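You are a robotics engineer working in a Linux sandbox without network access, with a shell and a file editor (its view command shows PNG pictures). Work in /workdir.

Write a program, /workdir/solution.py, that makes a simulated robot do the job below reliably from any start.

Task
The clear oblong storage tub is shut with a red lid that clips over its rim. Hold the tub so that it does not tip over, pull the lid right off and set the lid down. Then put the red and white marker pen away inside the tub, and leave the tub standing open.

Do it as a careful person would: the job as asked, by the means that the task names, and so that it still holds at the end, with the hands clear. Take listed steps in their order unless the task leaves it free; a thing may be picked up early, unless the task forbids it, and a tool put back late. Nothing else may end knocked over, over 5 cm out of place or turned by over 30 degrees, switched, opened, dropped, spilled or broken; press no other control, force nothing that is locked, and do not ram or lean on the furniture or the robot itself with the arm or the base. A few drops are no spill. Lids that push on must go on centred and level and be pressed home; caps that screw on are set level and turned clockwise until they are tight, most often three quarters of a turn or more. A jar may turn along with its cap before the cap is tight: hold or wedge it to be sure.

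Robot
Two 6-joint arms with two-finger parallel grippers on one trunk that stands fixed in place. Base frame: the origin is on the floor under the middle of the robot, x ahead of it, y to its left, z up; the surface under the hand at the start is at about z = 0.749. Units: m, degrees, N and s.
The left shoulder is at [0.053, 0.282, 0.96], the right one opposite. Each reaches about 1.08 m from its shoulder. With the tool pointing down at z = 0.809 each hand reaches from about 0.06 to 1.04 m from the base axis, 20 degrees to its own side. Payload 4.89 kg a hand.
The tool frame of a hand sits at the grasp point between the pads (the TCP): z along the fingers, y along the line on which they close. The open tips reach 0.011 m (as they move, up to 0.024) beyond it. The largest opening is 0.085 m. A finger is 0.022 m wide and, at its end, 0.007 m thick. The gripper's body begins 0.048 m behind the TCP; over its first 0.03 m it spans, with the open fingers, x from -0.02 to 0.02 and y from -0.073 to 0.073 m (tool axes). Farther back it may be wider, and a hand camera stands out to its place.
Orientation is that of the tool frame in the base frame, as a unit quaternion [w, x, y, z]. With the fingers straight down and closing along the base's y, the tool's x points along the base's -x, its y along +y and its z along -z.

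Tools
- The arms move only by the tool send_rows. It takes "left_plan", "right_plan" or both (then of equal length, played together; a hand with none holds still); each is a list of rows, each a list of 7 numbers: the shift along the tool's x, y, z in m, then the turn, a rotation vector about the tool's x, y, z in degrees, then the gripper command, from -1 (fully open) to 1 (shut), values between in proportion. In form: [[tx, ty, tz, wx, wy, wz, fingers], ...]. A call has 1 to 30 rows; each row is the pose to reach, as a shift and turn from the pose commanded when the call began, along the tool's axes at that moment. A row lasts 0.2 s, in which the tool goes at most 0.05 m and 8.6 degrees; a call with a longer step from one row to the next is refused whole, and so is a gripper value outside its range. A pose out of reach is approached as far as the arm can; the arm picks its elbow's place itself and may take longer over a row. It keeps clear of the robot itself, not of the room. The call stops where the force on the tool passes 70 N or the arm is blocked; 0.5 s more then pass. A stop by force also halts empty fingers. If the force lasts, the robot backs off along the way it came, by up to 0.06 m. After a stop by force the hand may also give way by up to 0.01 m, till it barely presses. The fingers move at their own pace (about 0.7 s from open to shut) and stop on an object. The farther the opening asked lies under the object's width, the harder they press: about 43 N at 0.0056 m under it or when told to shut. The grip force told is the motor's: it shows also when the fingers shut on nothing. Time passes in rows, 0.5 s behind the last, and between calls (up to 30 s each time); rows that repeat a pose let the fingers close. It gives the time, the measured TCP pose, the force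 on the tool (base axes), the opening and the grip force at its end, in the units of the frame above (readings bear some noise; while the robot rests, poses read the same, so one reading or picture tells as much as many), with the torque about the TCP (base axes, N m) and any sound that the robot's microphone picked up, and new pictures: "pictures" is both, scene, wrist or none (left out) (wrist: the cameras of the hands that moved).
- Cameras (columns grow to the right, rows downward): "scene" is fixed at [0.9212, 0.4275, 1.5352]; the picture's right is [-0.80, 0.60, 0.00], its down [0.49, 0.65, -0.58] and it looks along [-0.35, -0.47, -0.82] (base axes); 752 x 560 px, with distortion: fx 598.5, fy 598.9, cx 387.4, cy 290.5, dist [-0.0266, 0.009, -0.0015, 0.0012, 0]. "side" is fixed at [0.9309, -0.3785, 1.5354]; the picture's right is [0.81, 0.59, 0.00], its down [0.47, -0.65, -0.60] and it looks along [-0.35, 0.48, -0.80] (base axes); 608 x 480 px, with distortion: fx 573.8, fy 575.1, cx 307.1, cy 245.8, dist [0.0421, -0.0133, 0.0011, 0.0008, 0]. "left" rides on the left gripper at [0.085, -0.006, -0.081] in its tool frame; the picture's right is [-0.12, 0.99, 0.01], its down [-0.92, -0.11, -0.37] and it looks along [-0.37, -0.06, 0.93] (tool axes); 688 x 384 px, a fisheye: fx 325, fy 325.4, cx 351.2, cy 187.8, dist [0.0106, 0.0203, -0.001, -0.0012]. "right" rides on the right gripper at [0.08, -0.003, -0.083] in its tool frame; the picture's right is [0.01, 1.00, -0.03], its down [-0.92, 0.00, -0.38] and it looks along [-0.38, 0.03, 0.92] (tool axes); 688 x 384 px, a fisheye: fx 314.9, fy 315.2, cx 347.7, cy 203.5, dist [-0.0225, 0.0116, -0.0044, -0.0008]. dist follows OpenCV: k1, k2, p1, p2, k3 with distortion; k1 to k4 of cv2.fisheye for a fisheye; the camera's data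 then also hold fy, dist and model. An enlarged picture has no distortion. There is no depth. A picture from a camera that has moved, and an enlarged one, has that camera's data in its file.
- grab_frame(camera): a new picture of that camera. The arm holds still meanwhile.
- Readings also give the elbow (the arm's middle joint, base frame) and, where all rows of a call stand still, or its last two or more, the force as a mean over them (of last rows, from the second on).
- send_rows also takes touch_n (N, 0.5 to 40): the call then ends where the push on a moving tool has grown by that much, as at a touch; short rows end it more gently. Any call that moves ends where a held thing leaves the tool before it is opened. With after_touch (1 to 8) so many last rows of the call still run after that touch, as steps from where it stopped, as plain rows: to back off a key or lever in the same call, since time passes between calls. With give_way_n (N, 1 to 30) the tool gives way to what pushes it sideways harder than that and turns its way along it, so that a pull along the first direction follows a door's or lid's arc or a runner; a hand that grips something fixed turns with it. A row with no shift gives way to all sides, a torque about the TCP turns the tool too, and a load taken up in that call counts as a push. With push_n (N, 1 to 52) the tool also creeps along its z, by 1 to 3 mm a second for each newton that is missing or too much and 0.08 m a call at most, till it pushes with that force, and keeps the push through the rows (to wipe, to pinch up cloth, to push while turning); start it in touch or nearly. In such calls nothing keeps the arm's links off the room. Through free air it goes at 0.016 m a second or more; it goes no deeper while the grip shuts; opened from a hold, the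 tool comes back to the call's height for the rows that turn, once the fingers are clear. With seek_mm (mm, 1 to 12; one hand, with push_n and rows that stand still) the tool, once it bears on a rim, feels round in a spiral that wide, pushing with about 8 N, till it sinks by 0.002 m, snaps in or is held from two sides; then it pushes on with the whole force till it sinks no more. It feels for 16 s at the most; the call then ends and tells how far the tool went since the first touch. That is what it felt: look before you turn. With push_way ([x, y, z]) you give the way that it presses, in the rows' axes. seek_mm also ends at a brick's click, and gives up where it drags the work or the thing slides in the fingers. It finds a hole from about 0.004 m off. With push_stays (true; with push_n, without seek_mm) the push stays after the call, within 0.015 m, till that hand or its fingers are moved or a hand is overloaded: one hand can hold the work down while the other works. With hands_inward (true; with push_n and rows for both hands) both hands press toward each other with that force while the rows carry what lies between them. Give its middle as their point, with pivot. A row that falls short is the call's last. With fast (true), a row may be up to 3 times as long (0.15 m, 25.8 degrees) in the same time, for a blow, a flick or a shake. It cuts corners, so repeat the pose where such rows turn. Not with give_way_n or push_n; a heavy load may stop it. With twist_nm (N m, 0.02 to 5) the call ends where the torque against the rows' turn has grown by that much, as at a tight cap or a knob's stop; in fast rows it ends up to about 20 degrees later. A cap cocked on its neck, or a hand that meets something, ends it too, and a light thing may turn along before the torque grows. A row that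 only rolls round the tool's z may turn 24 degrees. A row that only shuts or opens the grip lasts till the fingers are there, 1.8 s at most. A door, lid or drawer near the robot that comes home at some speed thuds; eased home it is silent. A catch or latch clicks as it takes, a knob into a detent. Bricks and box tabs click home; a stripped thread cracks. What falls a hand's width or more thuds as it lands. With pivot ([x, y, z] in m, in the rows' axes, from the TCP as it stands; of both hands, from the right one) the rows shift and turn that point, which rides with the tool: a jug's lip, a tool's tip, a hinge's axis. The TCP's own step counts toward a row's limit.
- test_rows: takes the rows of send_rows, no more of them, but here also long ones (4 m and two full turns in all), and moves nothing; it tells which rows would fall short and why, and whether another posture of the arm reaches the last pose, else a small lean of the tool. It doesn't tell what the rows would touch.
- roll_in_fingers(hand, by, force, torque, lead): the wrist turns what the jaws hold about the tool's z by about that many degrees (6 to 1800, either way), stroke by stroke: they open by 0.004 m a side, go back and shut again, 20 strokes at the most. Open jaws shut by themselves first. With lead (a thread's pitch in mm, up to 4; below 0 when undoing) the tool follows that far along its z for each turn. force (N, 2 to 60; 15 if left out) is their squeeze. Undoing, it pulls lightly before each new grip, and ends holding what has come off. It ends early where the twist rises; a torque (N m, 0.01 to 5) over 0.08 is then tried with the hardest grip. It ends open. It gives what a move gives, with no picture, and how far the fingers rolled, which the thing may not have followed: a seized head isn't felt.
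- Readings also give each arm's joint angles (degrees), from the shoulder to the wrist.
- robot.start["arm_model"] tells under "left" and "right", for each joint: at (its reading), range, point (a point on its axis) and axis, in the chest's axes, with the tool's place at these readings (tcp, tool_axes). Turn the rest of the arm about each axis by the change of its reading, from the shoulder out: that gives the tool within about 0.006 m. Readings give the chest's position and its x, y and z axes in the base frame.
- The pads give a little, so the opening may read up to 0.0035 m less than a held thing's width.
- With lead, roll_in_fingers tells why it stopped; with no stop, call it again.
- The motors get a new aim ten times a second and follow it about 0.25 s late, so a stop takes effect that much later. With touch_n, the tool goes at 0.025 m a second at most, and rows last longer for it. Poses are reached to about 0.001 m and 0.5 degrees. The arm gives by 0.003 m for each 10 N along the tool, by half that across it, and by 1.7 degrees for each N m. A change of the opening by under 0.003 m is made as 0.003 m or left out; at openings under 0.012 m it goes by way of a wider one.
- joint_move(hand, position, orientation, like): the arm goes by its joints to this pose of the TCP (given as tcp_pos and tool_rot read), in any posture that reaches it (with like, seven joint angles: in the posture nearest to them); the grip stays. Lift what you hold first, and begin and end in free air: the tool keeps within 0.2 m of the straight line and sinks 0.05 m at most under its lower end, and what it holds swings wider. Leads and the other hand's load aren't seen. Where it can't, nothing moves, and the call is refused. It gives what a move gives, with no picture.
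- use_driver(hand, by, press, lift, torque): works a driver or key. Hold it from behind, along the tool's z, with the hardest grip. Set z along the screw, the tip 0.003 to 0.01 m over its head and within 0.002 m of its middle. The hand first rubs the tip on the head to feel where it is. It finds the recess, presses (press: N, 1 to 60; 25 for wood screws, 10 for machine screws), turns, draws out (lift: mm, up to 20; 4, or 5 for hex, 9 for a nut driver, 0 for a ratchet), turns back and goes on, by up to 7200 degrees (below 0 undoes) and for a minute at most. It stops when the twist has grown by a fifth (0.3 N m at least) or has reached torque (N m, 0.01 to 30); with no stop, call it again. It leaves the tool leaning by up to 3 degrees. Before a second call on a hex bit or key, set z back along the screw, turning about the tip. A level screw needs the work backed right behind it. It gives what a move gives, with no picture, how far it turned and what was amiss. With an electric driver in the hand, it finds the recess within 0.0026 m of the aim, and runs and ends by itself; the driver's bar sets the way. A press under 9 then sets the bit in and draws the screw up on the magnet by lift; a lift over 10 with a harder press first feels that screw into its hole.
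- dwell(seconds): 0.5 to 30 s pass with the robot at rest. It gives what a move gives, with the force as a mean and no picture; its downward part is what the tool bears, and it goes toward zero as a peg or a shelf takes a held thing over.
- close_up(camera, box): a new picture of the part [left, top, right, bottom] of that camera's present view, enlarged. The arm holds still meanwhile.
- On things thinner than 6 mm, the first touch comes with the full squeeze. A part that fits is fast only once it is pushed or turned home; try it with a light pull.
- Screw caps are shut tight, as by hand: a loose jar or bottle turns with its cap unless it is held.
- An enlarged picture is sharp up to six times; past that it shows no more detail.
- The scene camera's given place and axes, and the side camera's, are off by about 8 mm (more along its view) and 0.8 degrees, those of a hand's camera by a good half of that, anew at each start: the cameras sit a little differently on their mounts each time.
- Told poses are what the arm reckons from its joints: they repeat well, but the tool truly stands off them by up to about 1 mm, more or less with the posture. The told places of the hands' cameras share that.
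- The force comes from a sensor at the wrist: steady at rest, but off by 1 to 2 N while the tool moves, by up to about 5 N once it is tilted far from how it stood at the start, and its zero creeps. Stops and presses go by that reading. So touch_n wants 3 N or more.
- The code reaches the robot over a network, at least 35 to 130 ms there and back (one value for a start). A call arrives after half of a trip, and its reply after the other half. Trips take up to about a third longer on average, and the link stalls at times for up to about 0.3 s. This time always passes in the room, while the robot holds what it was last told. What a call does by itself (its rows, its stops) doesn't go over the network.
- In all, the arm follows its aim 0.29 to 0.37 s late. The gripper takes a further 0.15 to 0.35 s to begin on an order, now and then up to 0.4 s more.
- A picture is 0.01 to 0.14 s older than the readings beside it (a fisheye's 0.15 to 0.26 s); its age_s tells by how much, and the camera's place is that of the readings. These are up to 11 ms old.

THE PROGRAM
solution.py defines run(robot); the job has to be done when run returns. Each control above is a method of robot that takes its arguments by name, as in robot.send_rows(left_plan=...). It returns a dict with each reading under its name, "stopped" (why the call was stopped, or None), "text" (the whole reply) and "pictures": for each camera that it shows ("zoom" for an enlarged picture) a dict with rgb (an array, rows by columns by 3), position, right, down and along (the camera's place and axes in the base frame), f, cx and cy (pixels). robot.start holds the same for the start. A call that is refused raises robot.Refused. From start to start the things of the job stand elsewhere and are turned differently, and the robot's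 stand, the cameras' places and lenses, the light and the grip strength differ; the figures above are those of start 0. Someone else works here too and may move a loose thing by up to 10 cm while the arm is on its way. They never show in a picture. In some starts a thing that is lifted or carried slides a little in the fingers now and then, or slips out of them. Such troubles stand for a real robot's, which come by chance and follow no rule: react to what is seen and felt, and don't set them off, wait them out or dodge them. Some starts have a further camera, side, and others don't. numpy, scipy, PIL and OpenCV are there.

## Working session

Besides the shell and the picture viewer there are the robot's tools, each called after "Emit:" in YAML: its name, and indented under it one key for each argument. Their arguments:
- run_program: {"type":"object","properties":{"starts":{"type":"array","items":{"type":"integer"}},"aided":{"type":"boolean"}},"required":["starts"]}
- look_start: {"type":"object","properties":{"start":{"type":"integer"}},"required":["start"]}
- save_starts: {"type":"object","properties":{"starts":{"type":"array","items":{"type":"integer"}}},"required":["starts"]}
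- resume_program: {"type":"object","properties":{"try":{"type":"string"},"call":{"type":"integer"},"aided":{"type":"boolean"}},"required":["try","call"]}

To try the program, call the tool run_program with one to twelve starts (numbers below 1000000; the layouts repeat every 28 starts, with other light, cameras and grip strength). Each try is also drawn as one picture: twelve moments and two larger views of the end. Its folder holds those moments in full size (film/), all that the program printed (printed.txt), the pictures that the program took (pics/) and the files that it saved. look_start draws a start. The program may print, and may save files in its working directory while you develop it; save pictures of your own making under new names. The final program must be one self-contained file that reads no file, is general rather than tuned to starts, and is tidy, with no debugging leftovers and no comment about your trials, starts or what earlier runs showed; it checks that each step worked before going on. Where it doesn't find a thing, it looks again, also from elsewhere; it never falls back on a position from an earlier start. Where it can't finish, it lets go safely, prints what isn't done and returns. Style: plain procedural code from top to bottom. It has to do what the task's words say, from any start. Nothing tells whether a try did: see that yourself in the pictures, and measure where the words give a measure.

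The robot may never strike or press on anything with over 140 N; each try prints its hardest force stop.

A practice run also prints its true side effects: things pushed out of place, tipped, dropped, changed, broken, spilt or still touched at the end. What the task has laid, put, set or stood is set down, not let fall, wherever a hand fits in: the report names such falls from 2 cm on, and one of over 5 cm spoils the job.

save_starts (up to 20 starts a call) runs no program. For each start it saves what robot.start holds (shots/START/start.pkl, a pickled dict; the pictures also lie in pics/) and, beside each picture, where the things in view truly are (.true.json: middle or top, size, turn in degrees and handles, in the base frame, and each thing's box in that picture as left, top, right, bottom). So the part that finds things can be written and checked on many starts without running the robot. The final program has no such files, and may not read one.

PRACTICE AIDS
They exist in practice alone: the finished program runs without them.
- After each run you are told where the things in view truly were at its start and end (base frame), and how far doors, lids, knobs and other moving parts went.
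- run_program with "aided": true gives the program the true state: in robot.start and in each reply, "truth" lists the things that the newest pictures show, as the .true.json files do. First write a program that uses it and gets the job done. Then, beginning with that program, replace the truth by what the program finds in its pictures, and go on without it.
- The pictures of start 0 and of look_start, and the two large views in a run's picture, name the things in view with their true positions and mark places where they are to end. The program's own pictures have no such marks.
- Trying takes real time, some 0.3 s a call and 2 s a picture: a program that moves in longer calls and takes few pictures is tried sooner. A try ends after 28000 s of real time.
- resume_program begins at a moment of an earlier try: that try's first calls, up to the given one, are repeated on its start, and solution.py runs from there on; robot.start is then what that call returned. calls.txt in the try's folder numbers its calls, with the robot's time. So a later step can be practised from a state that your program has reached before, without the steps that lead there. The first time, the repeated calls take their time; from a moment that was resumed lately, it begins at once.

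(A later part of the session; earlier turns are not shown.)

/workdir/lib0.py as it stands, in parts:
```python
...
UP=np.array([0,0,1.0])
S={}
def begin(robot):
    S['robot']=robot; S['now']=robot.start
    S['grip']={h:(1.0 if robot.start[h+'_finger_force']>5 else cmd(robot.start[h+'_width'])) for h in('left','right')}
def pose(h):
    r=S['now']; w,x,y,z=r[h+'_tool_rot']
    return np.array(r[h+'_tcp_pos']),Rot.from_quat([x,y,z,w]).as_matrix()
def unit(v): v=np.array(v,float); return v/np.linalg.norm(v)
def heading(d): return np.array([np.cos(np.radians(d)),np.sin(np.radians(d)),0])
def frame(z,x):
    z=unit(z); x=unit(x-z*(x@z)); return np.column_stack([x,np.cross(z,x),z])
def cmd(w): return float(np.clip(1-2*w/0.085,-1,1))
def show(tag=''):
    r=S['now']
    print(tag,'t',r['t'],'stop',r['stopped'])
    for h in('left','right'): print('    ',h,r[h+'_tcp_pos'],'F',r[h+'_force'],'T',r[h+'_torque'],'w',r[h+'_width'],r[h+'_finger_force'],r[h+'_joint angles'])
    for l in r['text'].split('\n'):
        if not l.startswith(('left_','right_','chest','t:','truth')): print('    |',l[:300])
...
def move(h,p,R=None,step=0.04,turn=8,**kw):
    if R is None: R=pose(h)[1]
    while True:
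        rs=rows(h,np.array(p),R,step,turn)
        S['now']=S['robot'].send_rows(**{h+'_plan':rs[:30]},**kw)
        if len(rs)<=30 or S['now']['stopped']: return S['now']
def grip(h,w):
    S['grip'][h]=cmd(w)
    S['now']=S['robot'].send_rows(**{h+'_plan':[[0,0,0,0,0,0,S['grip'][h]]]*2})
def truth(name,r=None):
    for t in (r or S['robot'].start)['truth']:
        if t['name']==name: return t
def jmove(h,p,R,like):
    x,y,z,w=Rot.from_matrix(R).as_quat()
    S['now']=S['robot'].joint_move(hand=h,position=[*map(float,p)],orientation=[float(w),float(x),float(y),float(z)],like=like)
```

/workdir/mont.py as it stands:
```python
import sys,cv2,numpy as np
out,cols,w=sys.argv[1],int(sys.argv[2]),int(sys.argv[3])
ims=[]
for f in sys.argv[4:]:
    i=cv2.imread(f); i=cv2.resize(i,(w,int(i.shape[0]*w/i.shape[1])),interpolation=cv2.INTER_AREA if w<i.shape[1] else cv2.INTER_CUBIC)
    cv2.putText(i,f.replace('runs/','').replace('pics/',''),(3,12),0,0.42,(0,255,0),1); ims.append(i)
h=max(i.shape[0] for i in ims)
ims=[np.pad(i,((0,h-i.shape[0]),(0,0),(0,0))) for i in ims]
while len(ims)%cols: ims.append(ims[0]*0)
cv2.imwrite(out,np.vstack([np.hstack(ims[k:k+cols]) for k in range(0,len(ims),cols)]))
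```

View /workdir/m0.png

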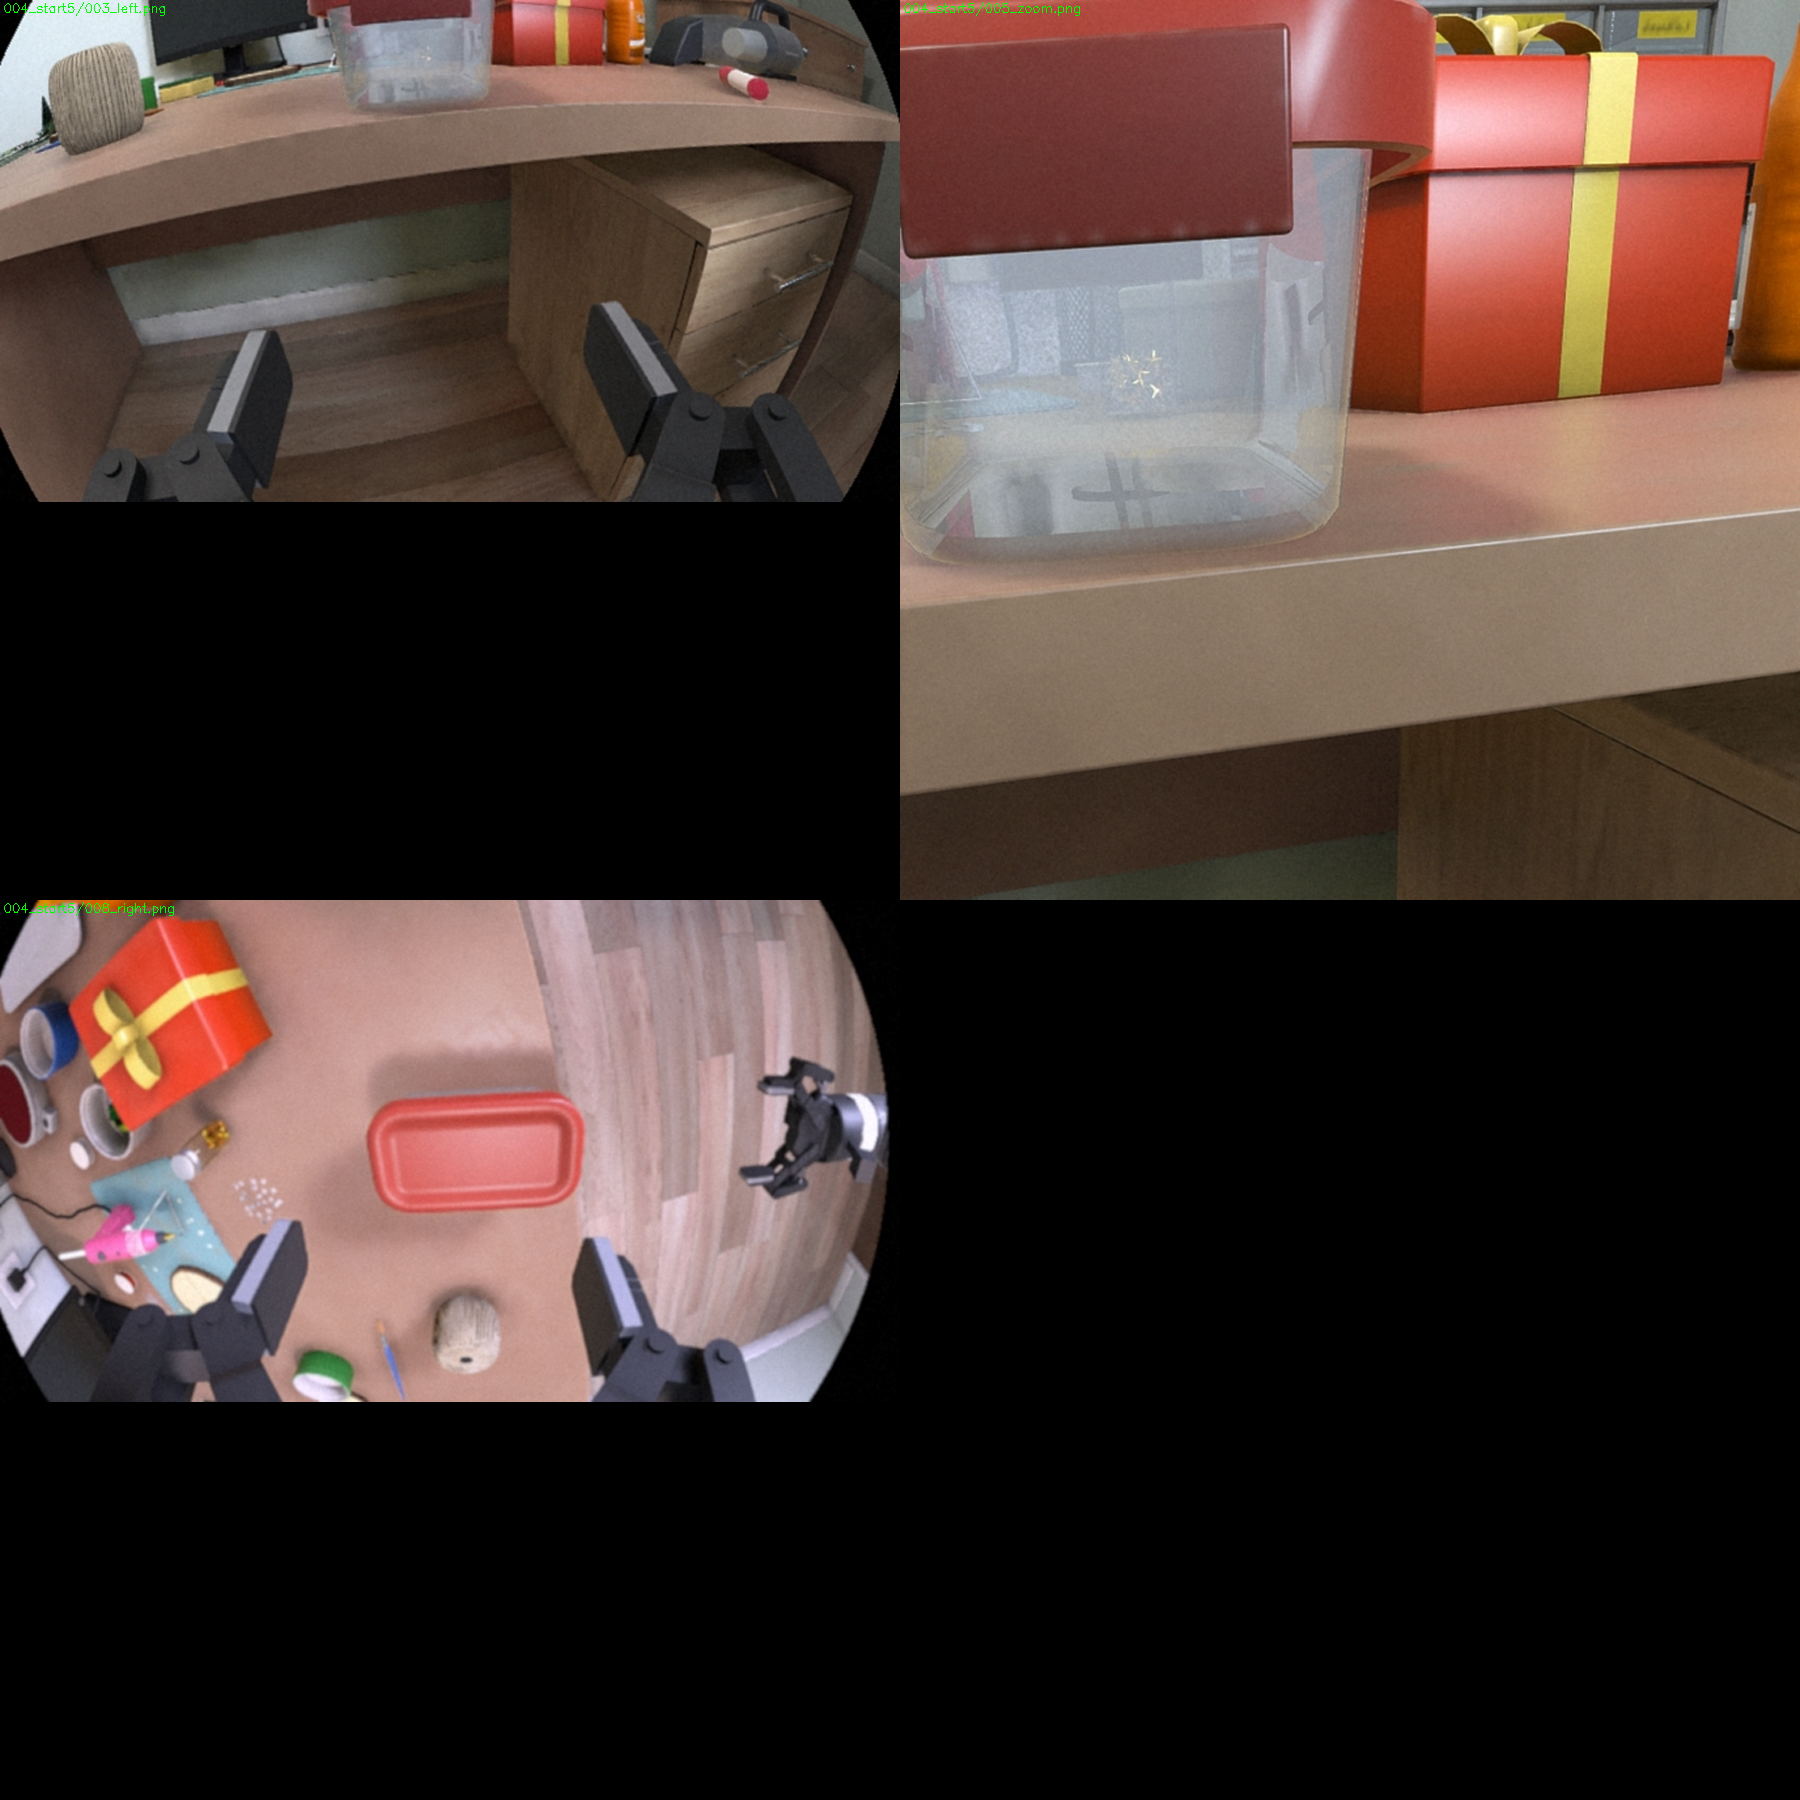

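View /workdir/runs/004_start5/film.png

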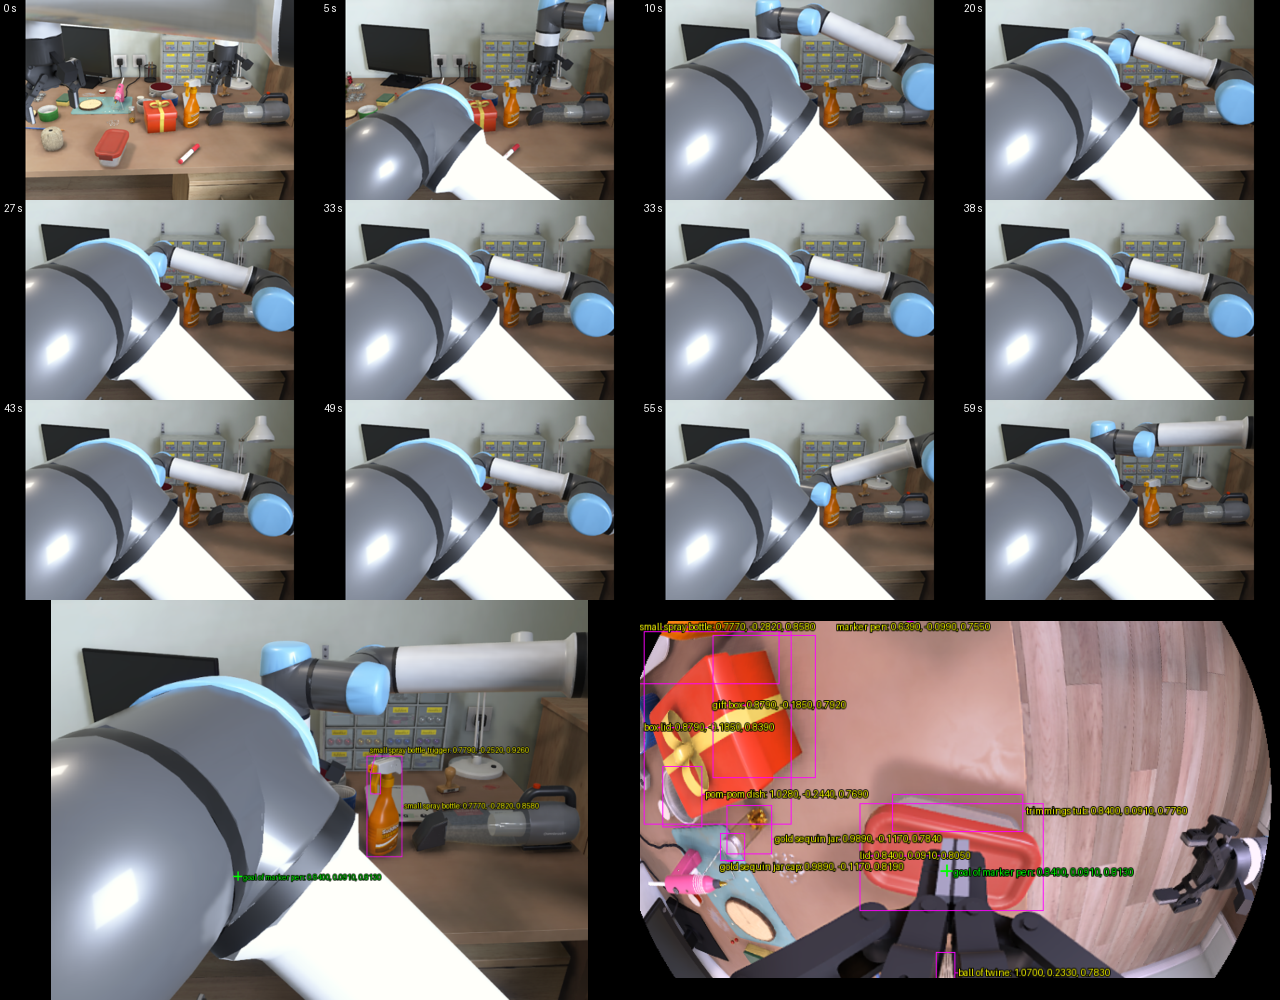

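```bash
cd /workdir; cat lib0.py > solution.py; cat >> solution.py <<'E'
def run(robot):
    begin(robot)
    t=truth('trimmings tub'); z0=t['foot_top_z'][0]; c=np.array([*t['centre'][:2],z0]); a=heading(t['yaw']); b=np.cross(UP,a)
    Rr=frame(-UP,-a)
    move('left',c+UP*0.15-a*0.03+b*0.046,Rr)
    for off in (0,0.02,0.026,0.031,0.036,0.041,0.046):
        q=c-a*0.03+b*(0.046-0.092-off)
        move('left',q+UP*0.088,Rr)
        move('left',q+UP*0.06,Rr,step=0.001,touch_n=3); 
        p=pose('left')[0]-c
        print('probe',off,np.round([p@a,p@b,p[2]-0.011],4),S['now']['left_force'],S['now']['stopped'] is not None)
        move('left',q+UP*0.088,Rr)
    move('left',c-a*0.25+UP*0.25,Rr)
    R=frame(a-UP*np.tan(np.radians(10)),UP)
    jmove('left',c-a*0.25+UP*0.2,R,[0,50,0,80,40,-40,0])
    move('left',c-a*0.15+UP*0.024,R)
    robot.grab_frame(camera='left')
    move('left',c-a*0.05+UP*0.024,R,step=0.005,touch_n=5);show('in')
    robot.grab_frame(camera='left')
    grip('left',0.06);show('grip')
    robot.grab_frame(camera='left')
E
```

```text
(no output)
```

Emit:
run_program:
  starts: [3]
  aided: true

```text
start 3: the program ran to its end; ended at 55 s after 30 calls; force stops 0; side effects: trimmings tub is still touched; picture: runs/005_start3/film.png
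truly, at the start (base frame, m): trimmings tub middle [0.817, 0.216, 0.787], turned -47.0 degrees; marker pen middle [0.529, -0.155, 0.766], turned -80.0 degrees; small spray bottle trigger middle [0.805, -0.169, 0.937], turned to -0.0 degrees (shut 0.0, open 20.0); hand vacuum power button middle [0.55, -0.4, 0.909], slid to -0.0 (shut 0.0, open 0.002); lid middle [0.817, 0.216, 0.816], turned -47.0 degrees; small spray bottle middle [0.82, -0.196, 0.869], turned -62.0 degrees; hand vacuum middle [0.62, -0.36, 0.833], turned -150.0 degrees; box lid middle [0.867, -0.059, 0.851], turned -140.0 degrees; gift box middle [0.867, -0.059, 0.804], turned -140.0 degrees
truly, at the end (base frame, m): trimmings tub middle [0.817, 0.216, 0.787], turned -47.0 degrees; marker pen middle [0.529, -0.155, 0.766], turned -80.0 degrees; lid middle [0.817, 0.216, 0.817], turned -47.0 degrees; ball of twine middle [1.032, 0.374, 0.79], turned -106.0 degrees; small spray bottle trigger middle [0.805, -0.169, 0.937], turned to -0.0 degrees (shut 0.0, open 20.0); gift box middle [0.867, -0.059, 0.804], turned -140.0 degrees; hand vacuum power button middle [0.55, -0.4, 0.909], slid to -0.0 (shut 0.0, open 0.002); box lid middle [0.867, -0.059, 0.851], turned -140.0 degrees; gold sequin jar middle [1.029, 0.018, 0.795], turned -131.0 degrees; gold sequin jar cap middle [1.029, 0.018, 0.83], turned -131.0 degrees; small spray bottle middle [0.82, -0.196, 0.869], turned -62.0 degrees; hand vacuum middle [0.62, -0.36, 0.833], turned -150.0 degrees; light green pom-pom middle [1.015, -0.121, 0.77], turned -115.0 degrees; dark green pom-pom middle [1.028, -0.122, 0.779], turned -115.0 degrees; white pom-pom middle [1.028, -0.122, 0.77], turned -115.0 degrees; light green pom-pom middle [1.013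, -0.132, 0.77], turned -115.0 degrees
truly, parts that move: small spray bottle trigger turns from 0 (shut) to 20 (open) degrees: -0 at the start, -0 to -0 on the way, -0 at the end; hand vacuum power button slides from 0 (shut) to 2 (open) mm: -0 at the start, -0 to -0 on the way, -0 at the end
probe 0 [-0.0299 -0.046   0.0641] [0.3, -0.6, 0.3] True
probe 0.02 [-0.0299 -0.0666  0.064 ] [0.9, -0.9, 0.1] True
probe 0.026 [-0.0298 -0.0719  0.064 ] [0.2, -0.1, 0.0] True
probe 0.031 [-0.0306 -0.0771  0.0639] [1.0, 0.7, 0.5] True
probe 0.036 [-0.0303 -0.0816  0.0675] [0.5, 0.0, 0.6] True
probe 0.041 [-0.0309 -0.087   0.0679] [-0.4, 0.4, 0.8] True
probe 0.046 [-0.0293 -0.0917  0.068 ] [0.2, -0.2, 1.2] True
in t 53.3 stop None
     left [0.7829, 0.2535, 0.7807] F [2.5, -4.7, -1.8] T [-0.16, -0.11, 0.3] w 0.0852 0.0 [-14.6, 51.9, 0.0, 89.2, 30.1, -30.0, -18.2]
     right [0.5508, -0.104, 1.0512] F [0.4, 1.4, -0.4] T [-0.22, 0.07, -0.01] w 0.0852 0.1 [19.4, 11.5, 0.0, 90.8, 102.4, 89.9, 19.5]
    | left joints allow a turn about the tool's z of: [150.0, -190.0]
grip t 55.1 stop None
     left [0.7829, 0.2536, 0.7808] F [3.3, -4.7, -1.2] T [-0.19, -0.07, 0.3] w 0.0776 36.8 [-14.6, 51.9, 0.0, 89.2, 30.1, -30.0, -18.2]
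     right [0.5509, -0.104, 1.0512] F [0.6, 1.5, -0.5] T [-0.23, 0.09, 0.0] w 0.0852 0.1 [19.4, 11.5, 0.0, 90.8, 102.4, 89.9, 19.5]
    | left joints allow a turn about the tool's z of: [150.0, -190.0]
```

```bash
cd /workdir; tail -5 runs/005_start3/calls.txt | cut -c1-200; cat lib0.py > solution.py; cat >> solution.py <<'E'
def zoom(cam,c,r):
    p=CAMS[cam]; d=c-p['position']; z=d@p['along']
    u=p['cx']+p['f']*(d@p['right'])/z; v=p['cy']+p['f']*(d@p['down'])/z; r=r*p['f']/z
    H,W=p['rgb'].shape[:2]
    return S['robot'].close_up(camera=cam,box=[max(0,int(u-r)),max(0,int(v-r)),min(W,int(u+r)),min(H,int(v+r*.7))])
CAMS={}
def tell(r):
    print([(t['name'],t['centre'],t['yaw'],t['tilt']) for t in r['truth'] if t['name'] in('lid','trimmings tub')])
def run(robot):
    begin(robot)
    for cam in('scene','side'): CAMS[cam]=robot.grab_frame(camera=cam)['pictures'][cam]
    c=np.array([0.817,0.216,0.757]); a=heading(-47); b=np.cross(UP,a)
    z=unit(b-UP*np.tan(np.radians(30))); R=frame(z,-a)
    g=c-b*0.043+UP*0.0595+z*(0.005-0.0225)
    S['grip']['right']=cmd(0.036)
    move('right',g-z*0.08+UP*0.1,R)
    move('right',g-z*0.05,R); robot.grab_frame(camera='right')
    move('right',g,R,step=0.004,touch_n=5); show('in'); robot.grab_frame(camera='right')
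    grip('right',0); show('grip'); robot.grab_frame(camera='right'); tell(zoom('scene',g,0.15))
    for k in range(8):
        S['now']=robot.send_rows(right_plan=[[*map(float,R.T@UP*0.003),0,0,0,1]]); show('pull %d'%k)
    tell(zoom('scene',g,0.15)); robot.grab_frame(camera='right'); robot.grab_frame(camera='left')
E
```

```text
26 48.6 s grab_frame
27 53.3 s send_rows
28 53.4 s grab_frame
29 55.1 s send_rows
30 55.2 s grab_frame
```

Emit:
resume_program:
  try: "005_start3"
  call: 29
  aided: true

```text
start 3: the program ran to its end; ended at 73 s after 21 calls; force stops 0; side effects: trimmings tub is still touched; trimmings tub/cap is still touched; picture: runs/006_start3/film.png
truly, at the start (base frame, m): trimmings tub middle [0.817, 0.216, 0.787], turned -47.0 degrees; marker pen middle [0.529, -0.155, 0.766], turned -80.0 degrees; small spray bottle trigger middle [0.805, -0.169, 0.937], turned to -0.0 degrees (shut 0.0, open 20.0); hand vacuum power button middle [0.55, -0.4, 0.909], slid to -0.0 (shut 0.0, open 0.002); lid middle [0.817, 0.216, 0.816], turned -47.0 degrees; small spray bottle middle [0.82, -0.196, 0.869], turned -62.0 degrees; hand vacuum middle [0.62, -0.36, 0.833], turned -150.0 degrees; box lid middle [0.867, -0.059, 0.851], turned -140.0 degrees; gift box middle [0.867, -0.059, 0.804], turned -140.0 degrees
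truly, at the end (base frame, m): trimmings tub middle [0.819, 0.215, 0.798], turned -47.0 degrees; marker pen middle [0.529, -0.155, 0.766], turned -80.0 degrees; lid middle [0.817, 0.217, 0.831], turned -48.0 degrees; box lid middle [0.867, -0.059, 0.851], turned -140.0 degrees; gift box middle [0.867, -0.059, 0.804], turned -140.0 degrees; ball of twine middle [1.032, 0.374, 0.79], turned -106.0 degrees; gold sequin jar cap middle [1.029, 0.018, 0.83], turned -131.0 degrees; gold sequin jar middle [1.029, 0.018, 0.795], turned -131.0 degrees; small spray bottle trigger middle [0.805, -0.169, 0.937], turned to -0.0 degrees (shut 0.0, open 20.0); small spray bottle middle [0.82, -0.196, 0.869], turned -62.0 degrees; light green pom-pom middle [1.015, -0.121, 0.77], turned -115.0 degrees; dark green pom-pom middle [1.028, -0.122, 0.779], turned -115.0 degrees; light green pom-pom middle [1.013, -0.132, 0.77], turned -115.0 degrees; white pom-pom middle [1.028, -0.122, 0.77], turned -115.0 degrees; dark green pom-pom middle [1.039, -0.121, 0.779], turned -115.0 degrees; light green pom-pom middle [1.034, -0.13, 0.779], turned -115.0 degrees
truly, parts that move: small spray bottle trigger turns from 0 (shut) to 20 (open) degrees: -0 at the start, -0 to -0 on the way, -0 at the end; hand vacuum power button slides from 0 (shut) to 2 (open) mm: -0 at the start, -0 to -0 on the way, -0 at the end
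, 0.1767, 0.8282] F [-1.5, 2.4, -8.7] T [0.04, -0.45, -0.23] w 0.0204 36.8 [28.3, 64.5, 0.0, 71.0, 194.6, 77.4, 82.2]
    | right joints allow a turn about the tool's z of: [90.0, -250.0]
pull 2 t 67.7 stop None
     left [0.7832, 0.2535, 0.7833] F [1.2, -5.3, 9.0] T [-0.49, 0.12, 0.29] w 0.0776 36.9 [-14.7, 51.7, 0.0, 89.3, 30.6, -29.6, -17.0]
     right [0.7751, 0.177, 0.8306] F [-1.5, 3.0, -15.0] T [-0.09, -0.58, -0.31] w 0.0204 37.2 [28.3, 64.1, 0.0, 71.0, 194.0, 77.5, 82.2]
    | right joints allow a turn about the tool's z of: [90.0, -250.0]
pull 3 t 68.6 stop None
     left [0.7831, 0.2534, 0.7825] F [1.5, -5.5, 4.3] T [-0.51, -0.08, 0.42] w 0.0776 36.3 [-14.7, 51.7, 0.0, 89.4, 30.7, -29.8, -17.2]
     right [0.7746, 0.1768, 0.8353] F [-1.9, 2.7, -11.6] T [0.06, -0.51, -0.37] w 0.0204 36.6 [28.3, 63.7, 0.0, 71.3, 193.9, 77.3, 82.5]
    | right joints allow a turn about the tool's z of: [90.0, -250.0]
    | heard: pop
pull 4 t 69.6 stop None
     left [0.7833, 0.2537, 0.7833] F [1.6, -5.5, 7.5] T [-0.64, -0.06, 0.31] w 0.0776 36.9 [-14.7, 51.7, 0.0, 89.4, 31.0, -29.7, -16.9]
     right [0.7748, 0.1771, 0.8364] F [-1.5, 2.1, -14.9] T [0.03, -0.49, -0.2] w 0.0204 36.7 [28.3, 63.5, 0.0, 71.3, 193.5, 77.5, 82.4]
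    | right joints allow a turn about the tool's z of: [90.0, -250.0]
pull 5 t 70.5 stop None
     left [0.7833, 0.2534, 0.7845] F [1.6, -6.3, 12.0] T [-0.74, 0.02, 0.32] w 0.0776 36.3 [-14.7, 51.6, 0.0, 89.4, 31.0, -29.5, -16.6]
     right [0.7747, 0.1771, 0.8385] F [-1.3, 3.0, -19.4] T [-0.21, -0.56, -0.31] w 0.0204 37.1 [28.4, 63.2, 0.0, 71.4, 193.2, 77.8, 82.1]
    | right joints allow a turn about the tool's z of: [90.0, -250.0]
pull 6 t 71.5 stop None
     left [0.784, 0.2536, 0.7858] F [1.4, -6.4, 15.6] T [-0.84, 0.15, 0.26] w 0.0776 37.1 [-14.7, 51.5, 0.0, 89.2, 30.6, -29.4, -16.6]
     right [0.7745, 0.1777, 0.8411] F [-1.5, 3.7, -23.2] T [-0.37, -0.67, -0.2] w 0.0204 36.6 [28.4, 62.9, 0.0, 71.4, 192.8, 77.8, 81.8]
    | right joints allow a turn about the tool's z of: [90.0, -250.0]
pull 7 t 72.4 stop None
     left [0.7843, 0.2532, 0.7865] F [2.6, -7.3, 16.8] T [-0.83, 0.16, 0.17] w 0.0776 37.0 [-14.7, 51.6, 0.0, 89.0, 30.4, -29.3, -16.7]
     right [0.7748, 0.1779, 0.843] F [-2.5, 4.5, -24.2] T [-0.45, -0.57, -0.03] w 0.0204 36.6 [28.4, 62.7, 0.0, 71.4, 192.3, 77.5, 81.5]
    | right joints allow a turn about the tool's z of: [90.0, -250.0]
[('trimmings tub', [0.819, 0.215, 0.797], -47.0, 5), ('lid', [0.817, 0.217, 0.831], -48.0, 3)]
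```

```bash
cd /workdir; head -c 1900 runs/006_start3/printed.txt; ls runs/006_start3/pics/*.png; python3 mont.py m0.png 3 640 $(ls runs/006_start3/pics/*.png | tail -7)
```

```text
in t 62.8 stop None
     left [0.783, 0.2536, 0.7807] F [3.3, -5.1, -0.7] T [-0.15, -0.02, 0.32] w 0.0776 36.4 [-14.6, 51.9, 0.0, 89.2, 30.0, -30.0, -18.2]
     right [0.7741, 0.176, 0.8245] F [-1.9, 1.0, -3.3] T [0.21, -0.44, -0.19] w 0.036 0.1 [28.2, 64.8, 0.0, 71.2, 195.3, 77.2, 82.4]
    | right joints allow a turn about the tool's z of: [90.0, -250.0]
grip t 64.6 stop None
     left [0.7827, 0.2533, 0.7807] F [3.4, -7.3, -1.0] T [-0.26, -0.16, 0.38] w 0.0776 36.6 [-14.6, 51.9, 0.0, 89.2, 30.0, -30.0, -18.3]
     right [0.7747, 0.1761, 0.8268] F [-1.8, 1.8, 0.7] T [0.28, -0.48, -0.25] w 0.0204 37.5 [28.2, 64.8, 0.0, 71.1, 195.4, 77.2, 82.4]
    | right joints allow a turn about the tool's z of: [90.0, -250.0]
[('trimmings tub', [0.817, 0.216, 0.787], -47.0, 0), ('lid', [0.817, 0.216, 0.817], -47.0, 0)]
pull 0 t 65.8 stop None
     left [0.7829, 0.2535, 0.7807] F [1.7, -6.1, -0.4] T [-0.15, -0.03, 0.35] w 0.0776 36.7 [-14.6, 51.9, 0.0, 89.2, 30.0, -29.9, -18.2]
     right [0.775, 0.1764, 0.8271] F [-1.3, 2.3, -5.2] T [0.22, -0.51, -0.28] w 0.0204 36.6 [28.2, 64.7, 0.0, 71.1, 195.0, 77.2, 82.4]
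    | right joints allow a turn about the tool's z of: [90.0, -250.0]
pull 1 t 66.8 stop None
     left [0.7832, 0.2535, 0.7816] F [1.9, -5.4, 2.4] T [-0.33, -0.05, 0.29] w 0.0776 36.7 [-14.7, 51.8, 0.0, 89.3, 30.3, -29.8, -17.7]
     right [0.775, 0.1767, 0.8282] F [-1.5, 2.4, -8.7] T [0.04, -0.45, -0.23] w 0.0204 36.8 [28.3, 64.5, 0.0, 71.0, 194.6, 77.4, 82.2]
    | right joints allow a turn about the tool's z of: [90.0, -250.0]
pull 2 t 67.7 stop None
     left [0.7832, 0.2535, 0.7833] F [1.2, -5.3, 9.0] T [-0.49, 0.12, 0.29] w 0.0776 36.9 [-14.7, 51.7, 0.0, 89.3, 30.6, -29.6, -17.0]
     right [0.7751, 0.177, 0.8306] F [-1.5, 3.0, -15.0] T [-0.09, -0.58, -0.31] w 0.0204 37.2 [28.3, 64.1, 0.0, 71.0, 194.0, 77.5, 82.2]
    | right joints allow a turn about the tool's z of: runs/006_start3/pics/040_scene.png
runs/006_start3/pics/041_side.png
runs/006_start3/pics/044_right.png
runs/006_start3/pics/047_right.png
runs/006_start3/pics/049_right.png
runs/006_start3/pics/050_zoom.png
runs/006_start3/pics/060_zoom.png
runs/006_start3/pics/061_right.png
runs/006_start3/pics/062_left.png
```

View /workdir/m0.png

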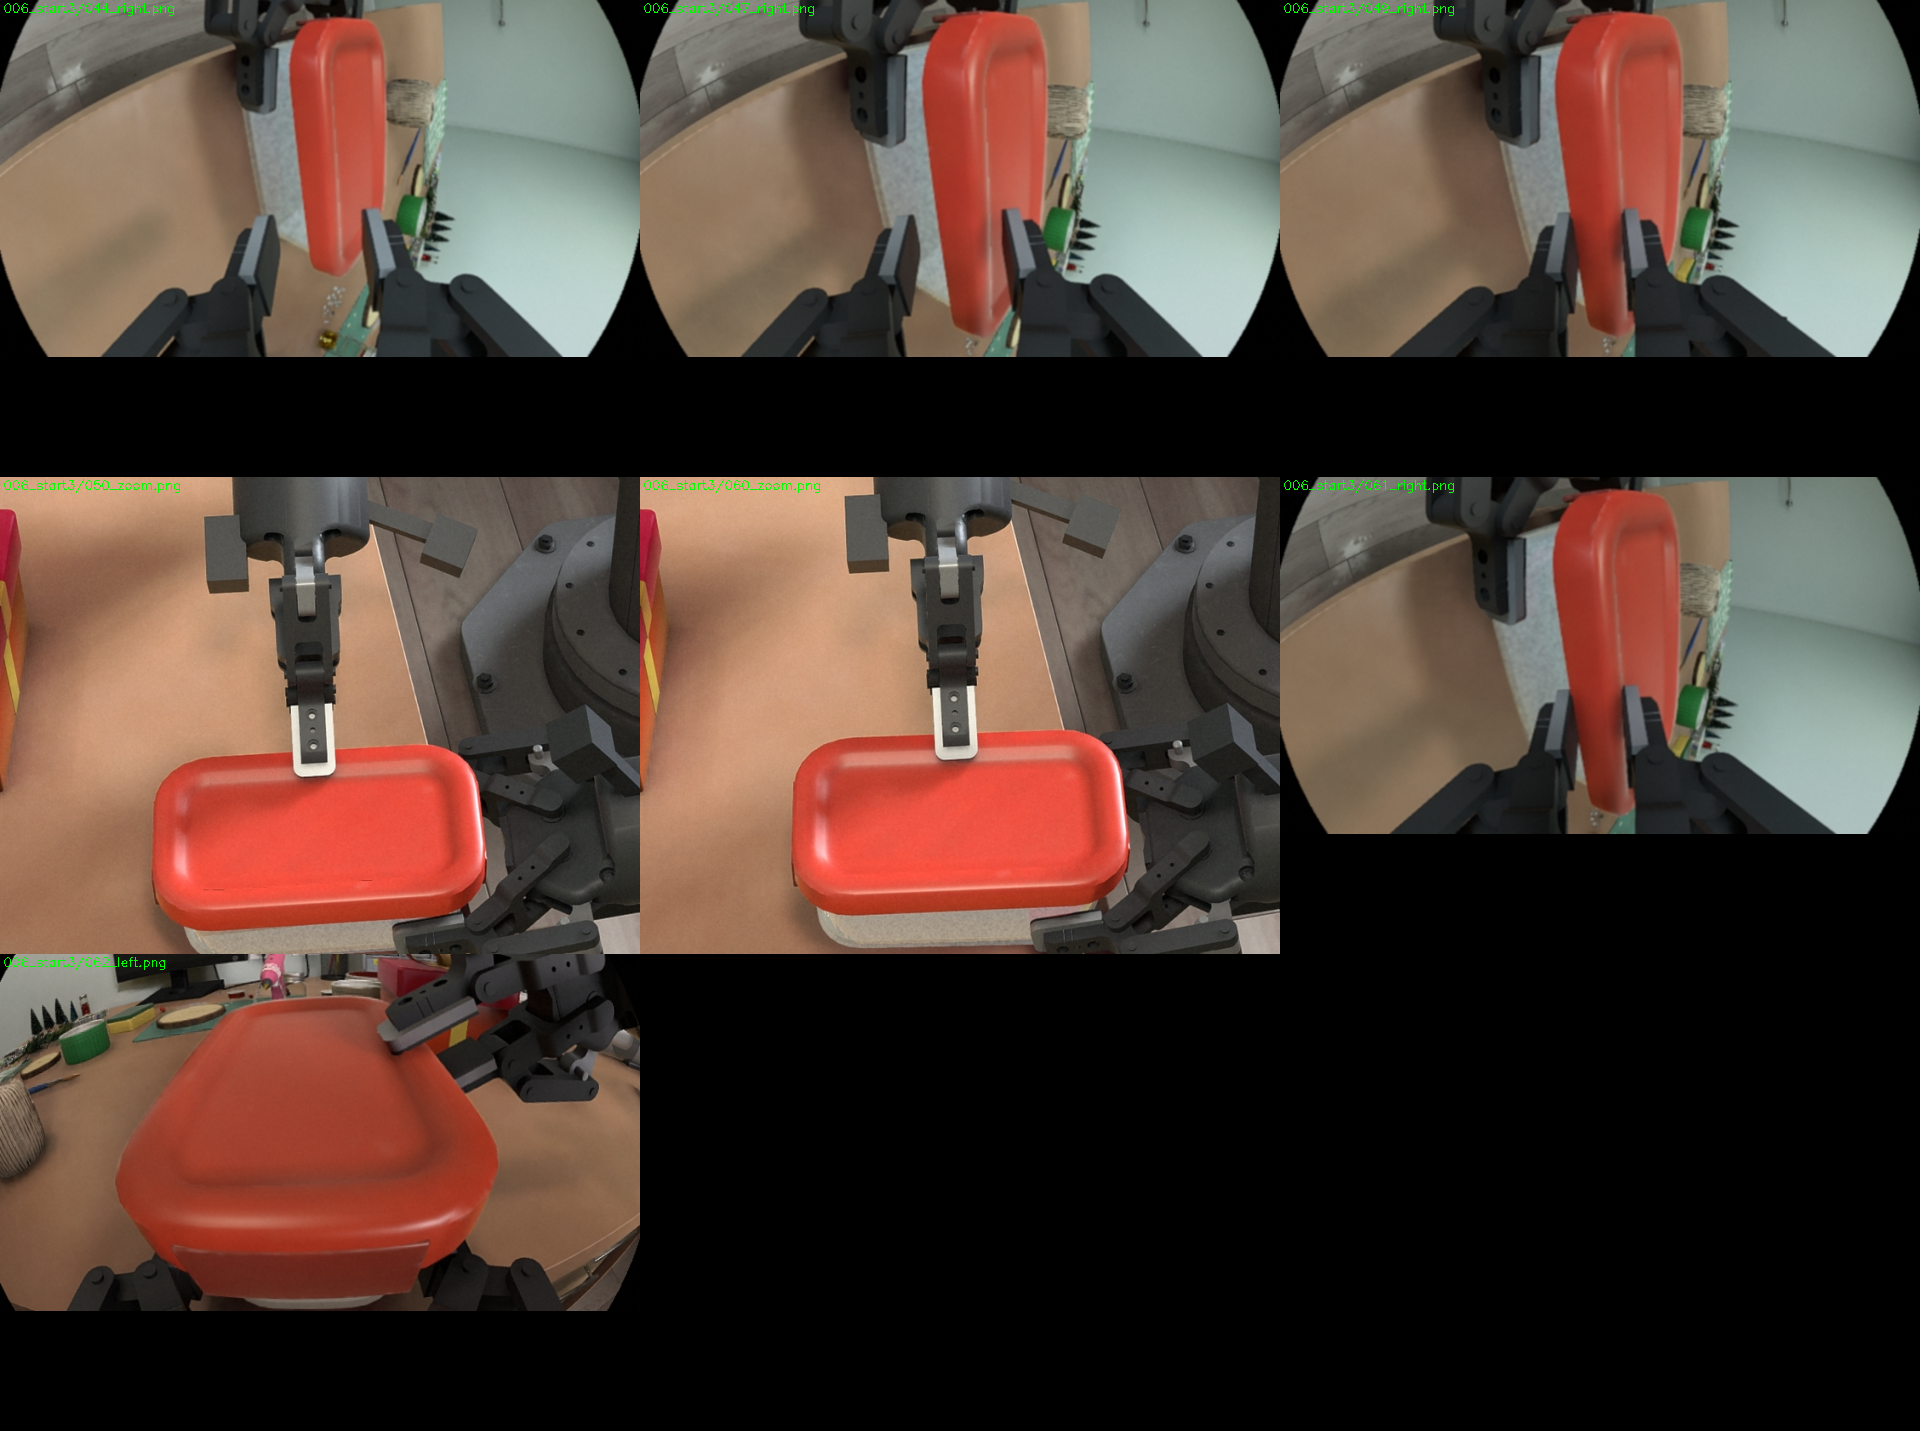

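```bash
cd /workdir; tail -22 runs/006_start3/calls.txt | cut -c1-200; cat >> lib0.py <<'E'
def zoom(cam,c,r):
    p=CAMS[cam]; d=c-p['position']; z=d@p['along']
    u=p['cx']+p['f']*(d@p['right'])/z; v=p['cy']+p['f']*(d@p['down'])/z; r=r*p['f']/z
    H,W=p['rgb'].shape[:2]
    return S['robot'].close_up(camera=cam,box=[max(0,int(u-r)),max(0,int(v-r)),min(W,int(u+r)),min(H,int(v+r*.7))])
CAMS={}
def tell(r):
    print([(t['name'],t['centre'],t['yaw'],t['tilt']) for t in r['truth'] if t['name'] in('lid','trimmings tub')])
def brief(tag):
    r=S['now']; print(tag,r['left_tcp_pos'][2],r['left_force'],'R',r['right_tcp_pos'][2],r['right_force'],r['right_torque'],r['right_width'],r.get('heard'),r['stopped'])
E
cat lib0.py > solution.py; cat >> solution.py <<'E'
def run(robot):
    begin(robot)
    c=np.array([0.817,0.216,0.757]); a=heading(-47); b=np.cross(UP,a)
    z=unit(b-UP*np.tan(np.radians(30))); R=frame(z,-a)
    for k in range(12):
        S['now']=robot.send_rows(right_plan=[[*map(float,R.T@UP*0.004),0,0,0,1]]); brief('pull %d'%k)
        if k%3==2: tell(robot.grab_frame(camera='left'))
E
```

```text
29 55.1 s send_rows
30 55.2 s grab_frame
31 55.3 s grab_frame
32 58.0 s send_rows
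33 59.4 s send_rows
34 59.4 s grab_frame
35 62.8 s send_rows
36 62.8 s grab_frame
37 64.6 s send_rows
38 64.6 s grab_frame
39 64.7 s close_up
40 65.8 s send_rows
41 66.8 s send_rows
42 67.7 s send_rows
43 68.6 s send_rows
44 69.6 s send_rows
45 70.5 s send_rows
46 71.5 s send_rows
47 72.4 s send_rows
48 72.5 s close_up
49 72.5 s grab_frame
50 72.6 s grab_frame
```

Emit:
resume_program:
  try: "006_start3"
  call: 47
  aided: true

```text
start 3: the program ran to its end; ended at 84 s after 16 calls; force stops 0; side effects: trimmings tub was pushed out of place; trimmings tub is still touched; trimmings tub/cap is still touched; picture: runs/007_start3/film.png
truly, at the start (base frame, m): trimmings tub middle [0.817, 0.216, 0.787], turned -47.0 degrees; marker pen middle [0.529, -0.155, 0.766], turned -80.0 degrees; small spray bottle trigger middle [0.805, -0.169, 0.937], turned to -0.0 degrees (shut 0.0, open 20.0); hand vacuum power button middle [0.55, -0.4, 0.909], slid to -0.0 (shut 0.0, open 0.002); lid middle [0.817, 0.216, 0.816], turned -47.0 degrees; small spray bottle middle [0.82, -0.196, 0.869], turned -62.0 degrees; hand vacuum middle [0.62, -0.36, 0.833], turned -150.0 degrees; box lid middle [0.867, -0.059, 0.851], turned -140.0 degrees; gift box middle [0.867, -0.059, 0.804], turned -140.0 degrees
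truly, at the end (base frame, m): trimmings tub middle [0.814, 0.211, 0.8], turned -49.0 degrees; marker pen middle [0.529, -0.155, 0.766], turned -80.0 degrees; lid middle [0.819, 0.219, 0.857], turned -48.0 degrees; box lid middle [0.867, -0.059, 0.851], turned -140.0 degrees; gift box middle [0.867, -0.059, 0.804], turned -140.0 degrees; ball of twine middle [1.032, 0.374, 0.79], turned -106.0 degrees; gold sequin jar cap middle [1.029, 0.018, 0.83], turned -131.0 degrees; gold sequin jar middle [1.029, 0.018, 0.795], turned -131.0 degrees; small spray bottle trigger middle [0.805, -0.169, 0.937], turned to -0.0 degrees (shut 0.0, open 20.0); small spray bottle middle [0.82, -0.196, 0.869], turned -62.0 degrees; light green pom-pom middle [1.015, -0.121, 0.77], turned -115.0 degrees; dark green pom-pom middle [1.028, -0.122, 0.779], turned -115.0 degrees; light green pom-pom middle [1.013, -0.132, 0.77], turned -115.0 degrees; white pom-pom middle [1.028, -0.122, 0.77], turned -115.0 degrees; dark green pom-pom middle [1.039, -0.121, 0.779], turned -115.0 degrees; light green pom-pom middle [1.034, -0.13, 0.779], turned -115.0 degrees
truly, parts that move: small spray bottle trigger turns from 0 (shut) to 20 (open) degrees: -0 at the start, -0 to -0 on the way, -0 at the end; hand vacuum power button slides from 0 (shut) to 2 (open) mm: -0 at the start, -0 to -0 on the way, -0 at the end
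pull 0 0.7816 [2.2, -4.5, 2.5] R 0.8584 [-1.4, 2.1, -2.0] [0.55, -0.64, -0.34] 0.0184 None None
pull 1 0.7816 [2.3, -4.4, 2.2] R 0.8582 [-1.3, 2.4, -0.8] [0.55, -0.59, -0.31] 0.0184 None None
pull 2 0.7816 [1.2, -4.6, 2.5] R 0.86 [0.0, 3.0, -3.5] [0.24, -0.43, -0.26] 0.0184 None None
[('trimmings tub', [0.817, 0.216, 0.794], -47.0, 5), ('lid', [0.819, 0.218, 0.838], -48.0, 14)]
pull 3 0.7816 [0.9, -4.9, 2.6] R 0.8638 [-0.4, 2.9, -5.2] [0.25, -0.52, -0.29] 0.018 None None
pull 4 0.7814 [-0.7, -5.7, 2.4] R 0.8681 [1.0, 4.0, -6.6] [0.26, -0.54, -0.28] 0.0176 None None
pull 5 0.7814 [-1.6, -6.4, 2.9] R 0.8713 [1.6, 4.5, -6.8] [0.2, -0.49, -0.28] 0.0172 None None
[('trimmings tub', [0.816, 0.214, 0.794], -48.0, 5), ('lid', [0.82, 0.218, 0.843], -48.0, 21)]
pull 6 0.7813 [-2.7, -7.3, 2.7] R 0.8745 [2.6, 4.7, -8.3] [0.28, -0.55, -0.26] 0.0172 None None
pull 7 0.7816 [-3.8, -8.9, 4.1] R 0.8781 [4.2, 5.9, -9.7] [0.29, -0.47, -0.13] 0.0172 None None
pull 8 0.7819 [-4.6, -9.4, 4.6] R 0.8814 [4.4, 6.5, -9.3] [0.25, -0.38, -0.09] 0.0172 None None
[('trimmings tub', [0.815, 0.213, 0.796], -48.0, 7), ('lid', [0.819, 0.218, 0.85], -48.0, 25)]
pull 9 0.7824 [-3.9, -10.1, 5.8] R 0.8853 [3.7, 7.2, -9.6] [0.25, -0.36, -0.06] 0.0168 None None
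pull 10 0.7827 [-4.2, -12.0, 7.3] R 0.889 [3.3, 9.4, -11.3] [0.14, -0.5, -0.24] 0.0168 None None
pull 11 0.7828 [-5.6, -13.3, 7.5] R 0.8918 [5.3, 10.0, -13.2] [0.06, -0.44, -0.32] 0.0168 None None
[('trimmings tub', [0.814, 0.211, 0.8], -49.0, 10), ('lid', [0.819, 0.219, 0.857], -48.0, 29)]
```

```bash
cd /workdir; python3 mont.py m0.png 2 640 $(ls runs/007_start3/pics/*.png | tail -4)
```

```text
(no output)
```

View /workdir/m0.png

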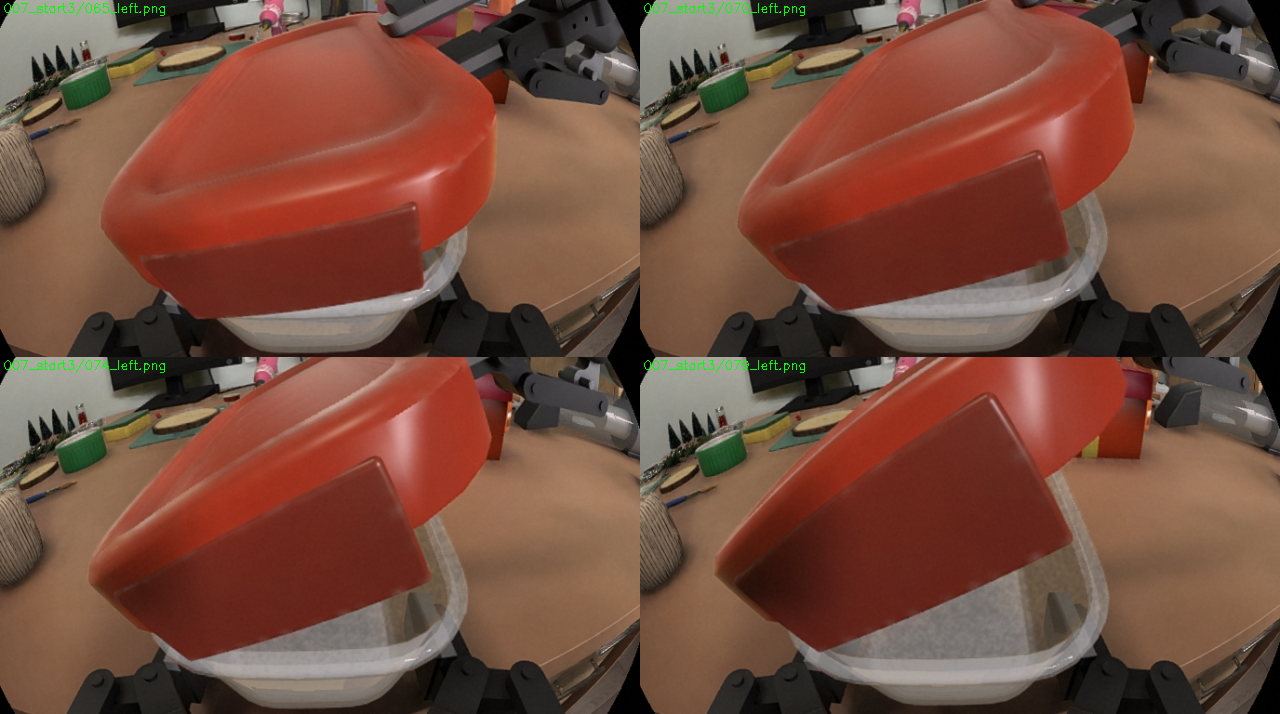

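```bash
cd /workdir; cat >> lib0.py <<'E'
def about(p,R,piv,ax,deg):
    Q=Rot.from_rotvec(unit(ax)*np.radians(deg)).as_matrix()
    return piv+Q@(p-piv),Q@R
def rel(h,p0,R0,ps,**kw):
    rs=[[*map(float,R0.T@(p-p0)),*map(float,np.degrees(Rot.from_matrix(R0.T@R).as_rotvec())),S['grip'][h]] for p,R in ps]
    S['now']=S['robot'].send_rows(**{h+'_plan':rs},**kw)
    return ps[-1]
def brief(tag):
    r=S['now']; print(tag,r['left_tcp_pos'][2],r['left_force'],'R',r['right_tcp_pos'][2],r['right_force'],r['right_torque'],r['right_width'],[l for l in r['text'].split('\n') if 'heard' in l],r['stopped'])
E
cat lib0.py > solution.py; cat >> solution.py <<'E'
def run(robot):
    begin(robot)
    c=np.array([0.817,0.216,0.757]); a=heading(-47); b=np.cross(UP,a)
    p,R=pose('right'); piv=c+b*0.046+UP*0.061
    for k in range(10):
        p,R=rel('right',p,R,[about(p,R,piv,-a,2)]); brief('peel %d'%k)
        if k%5==4: tell(robot.grab_frame(camera='left'))
    for k in range(10):
        p,R=rel('right',p,R,[(p+UP*0.003+b*0.001,R)]); brief('lift %d'%k)
        if k%5==4: tell(robot.grab_frame(camera='left'))
E
```

```text
(no output)
```

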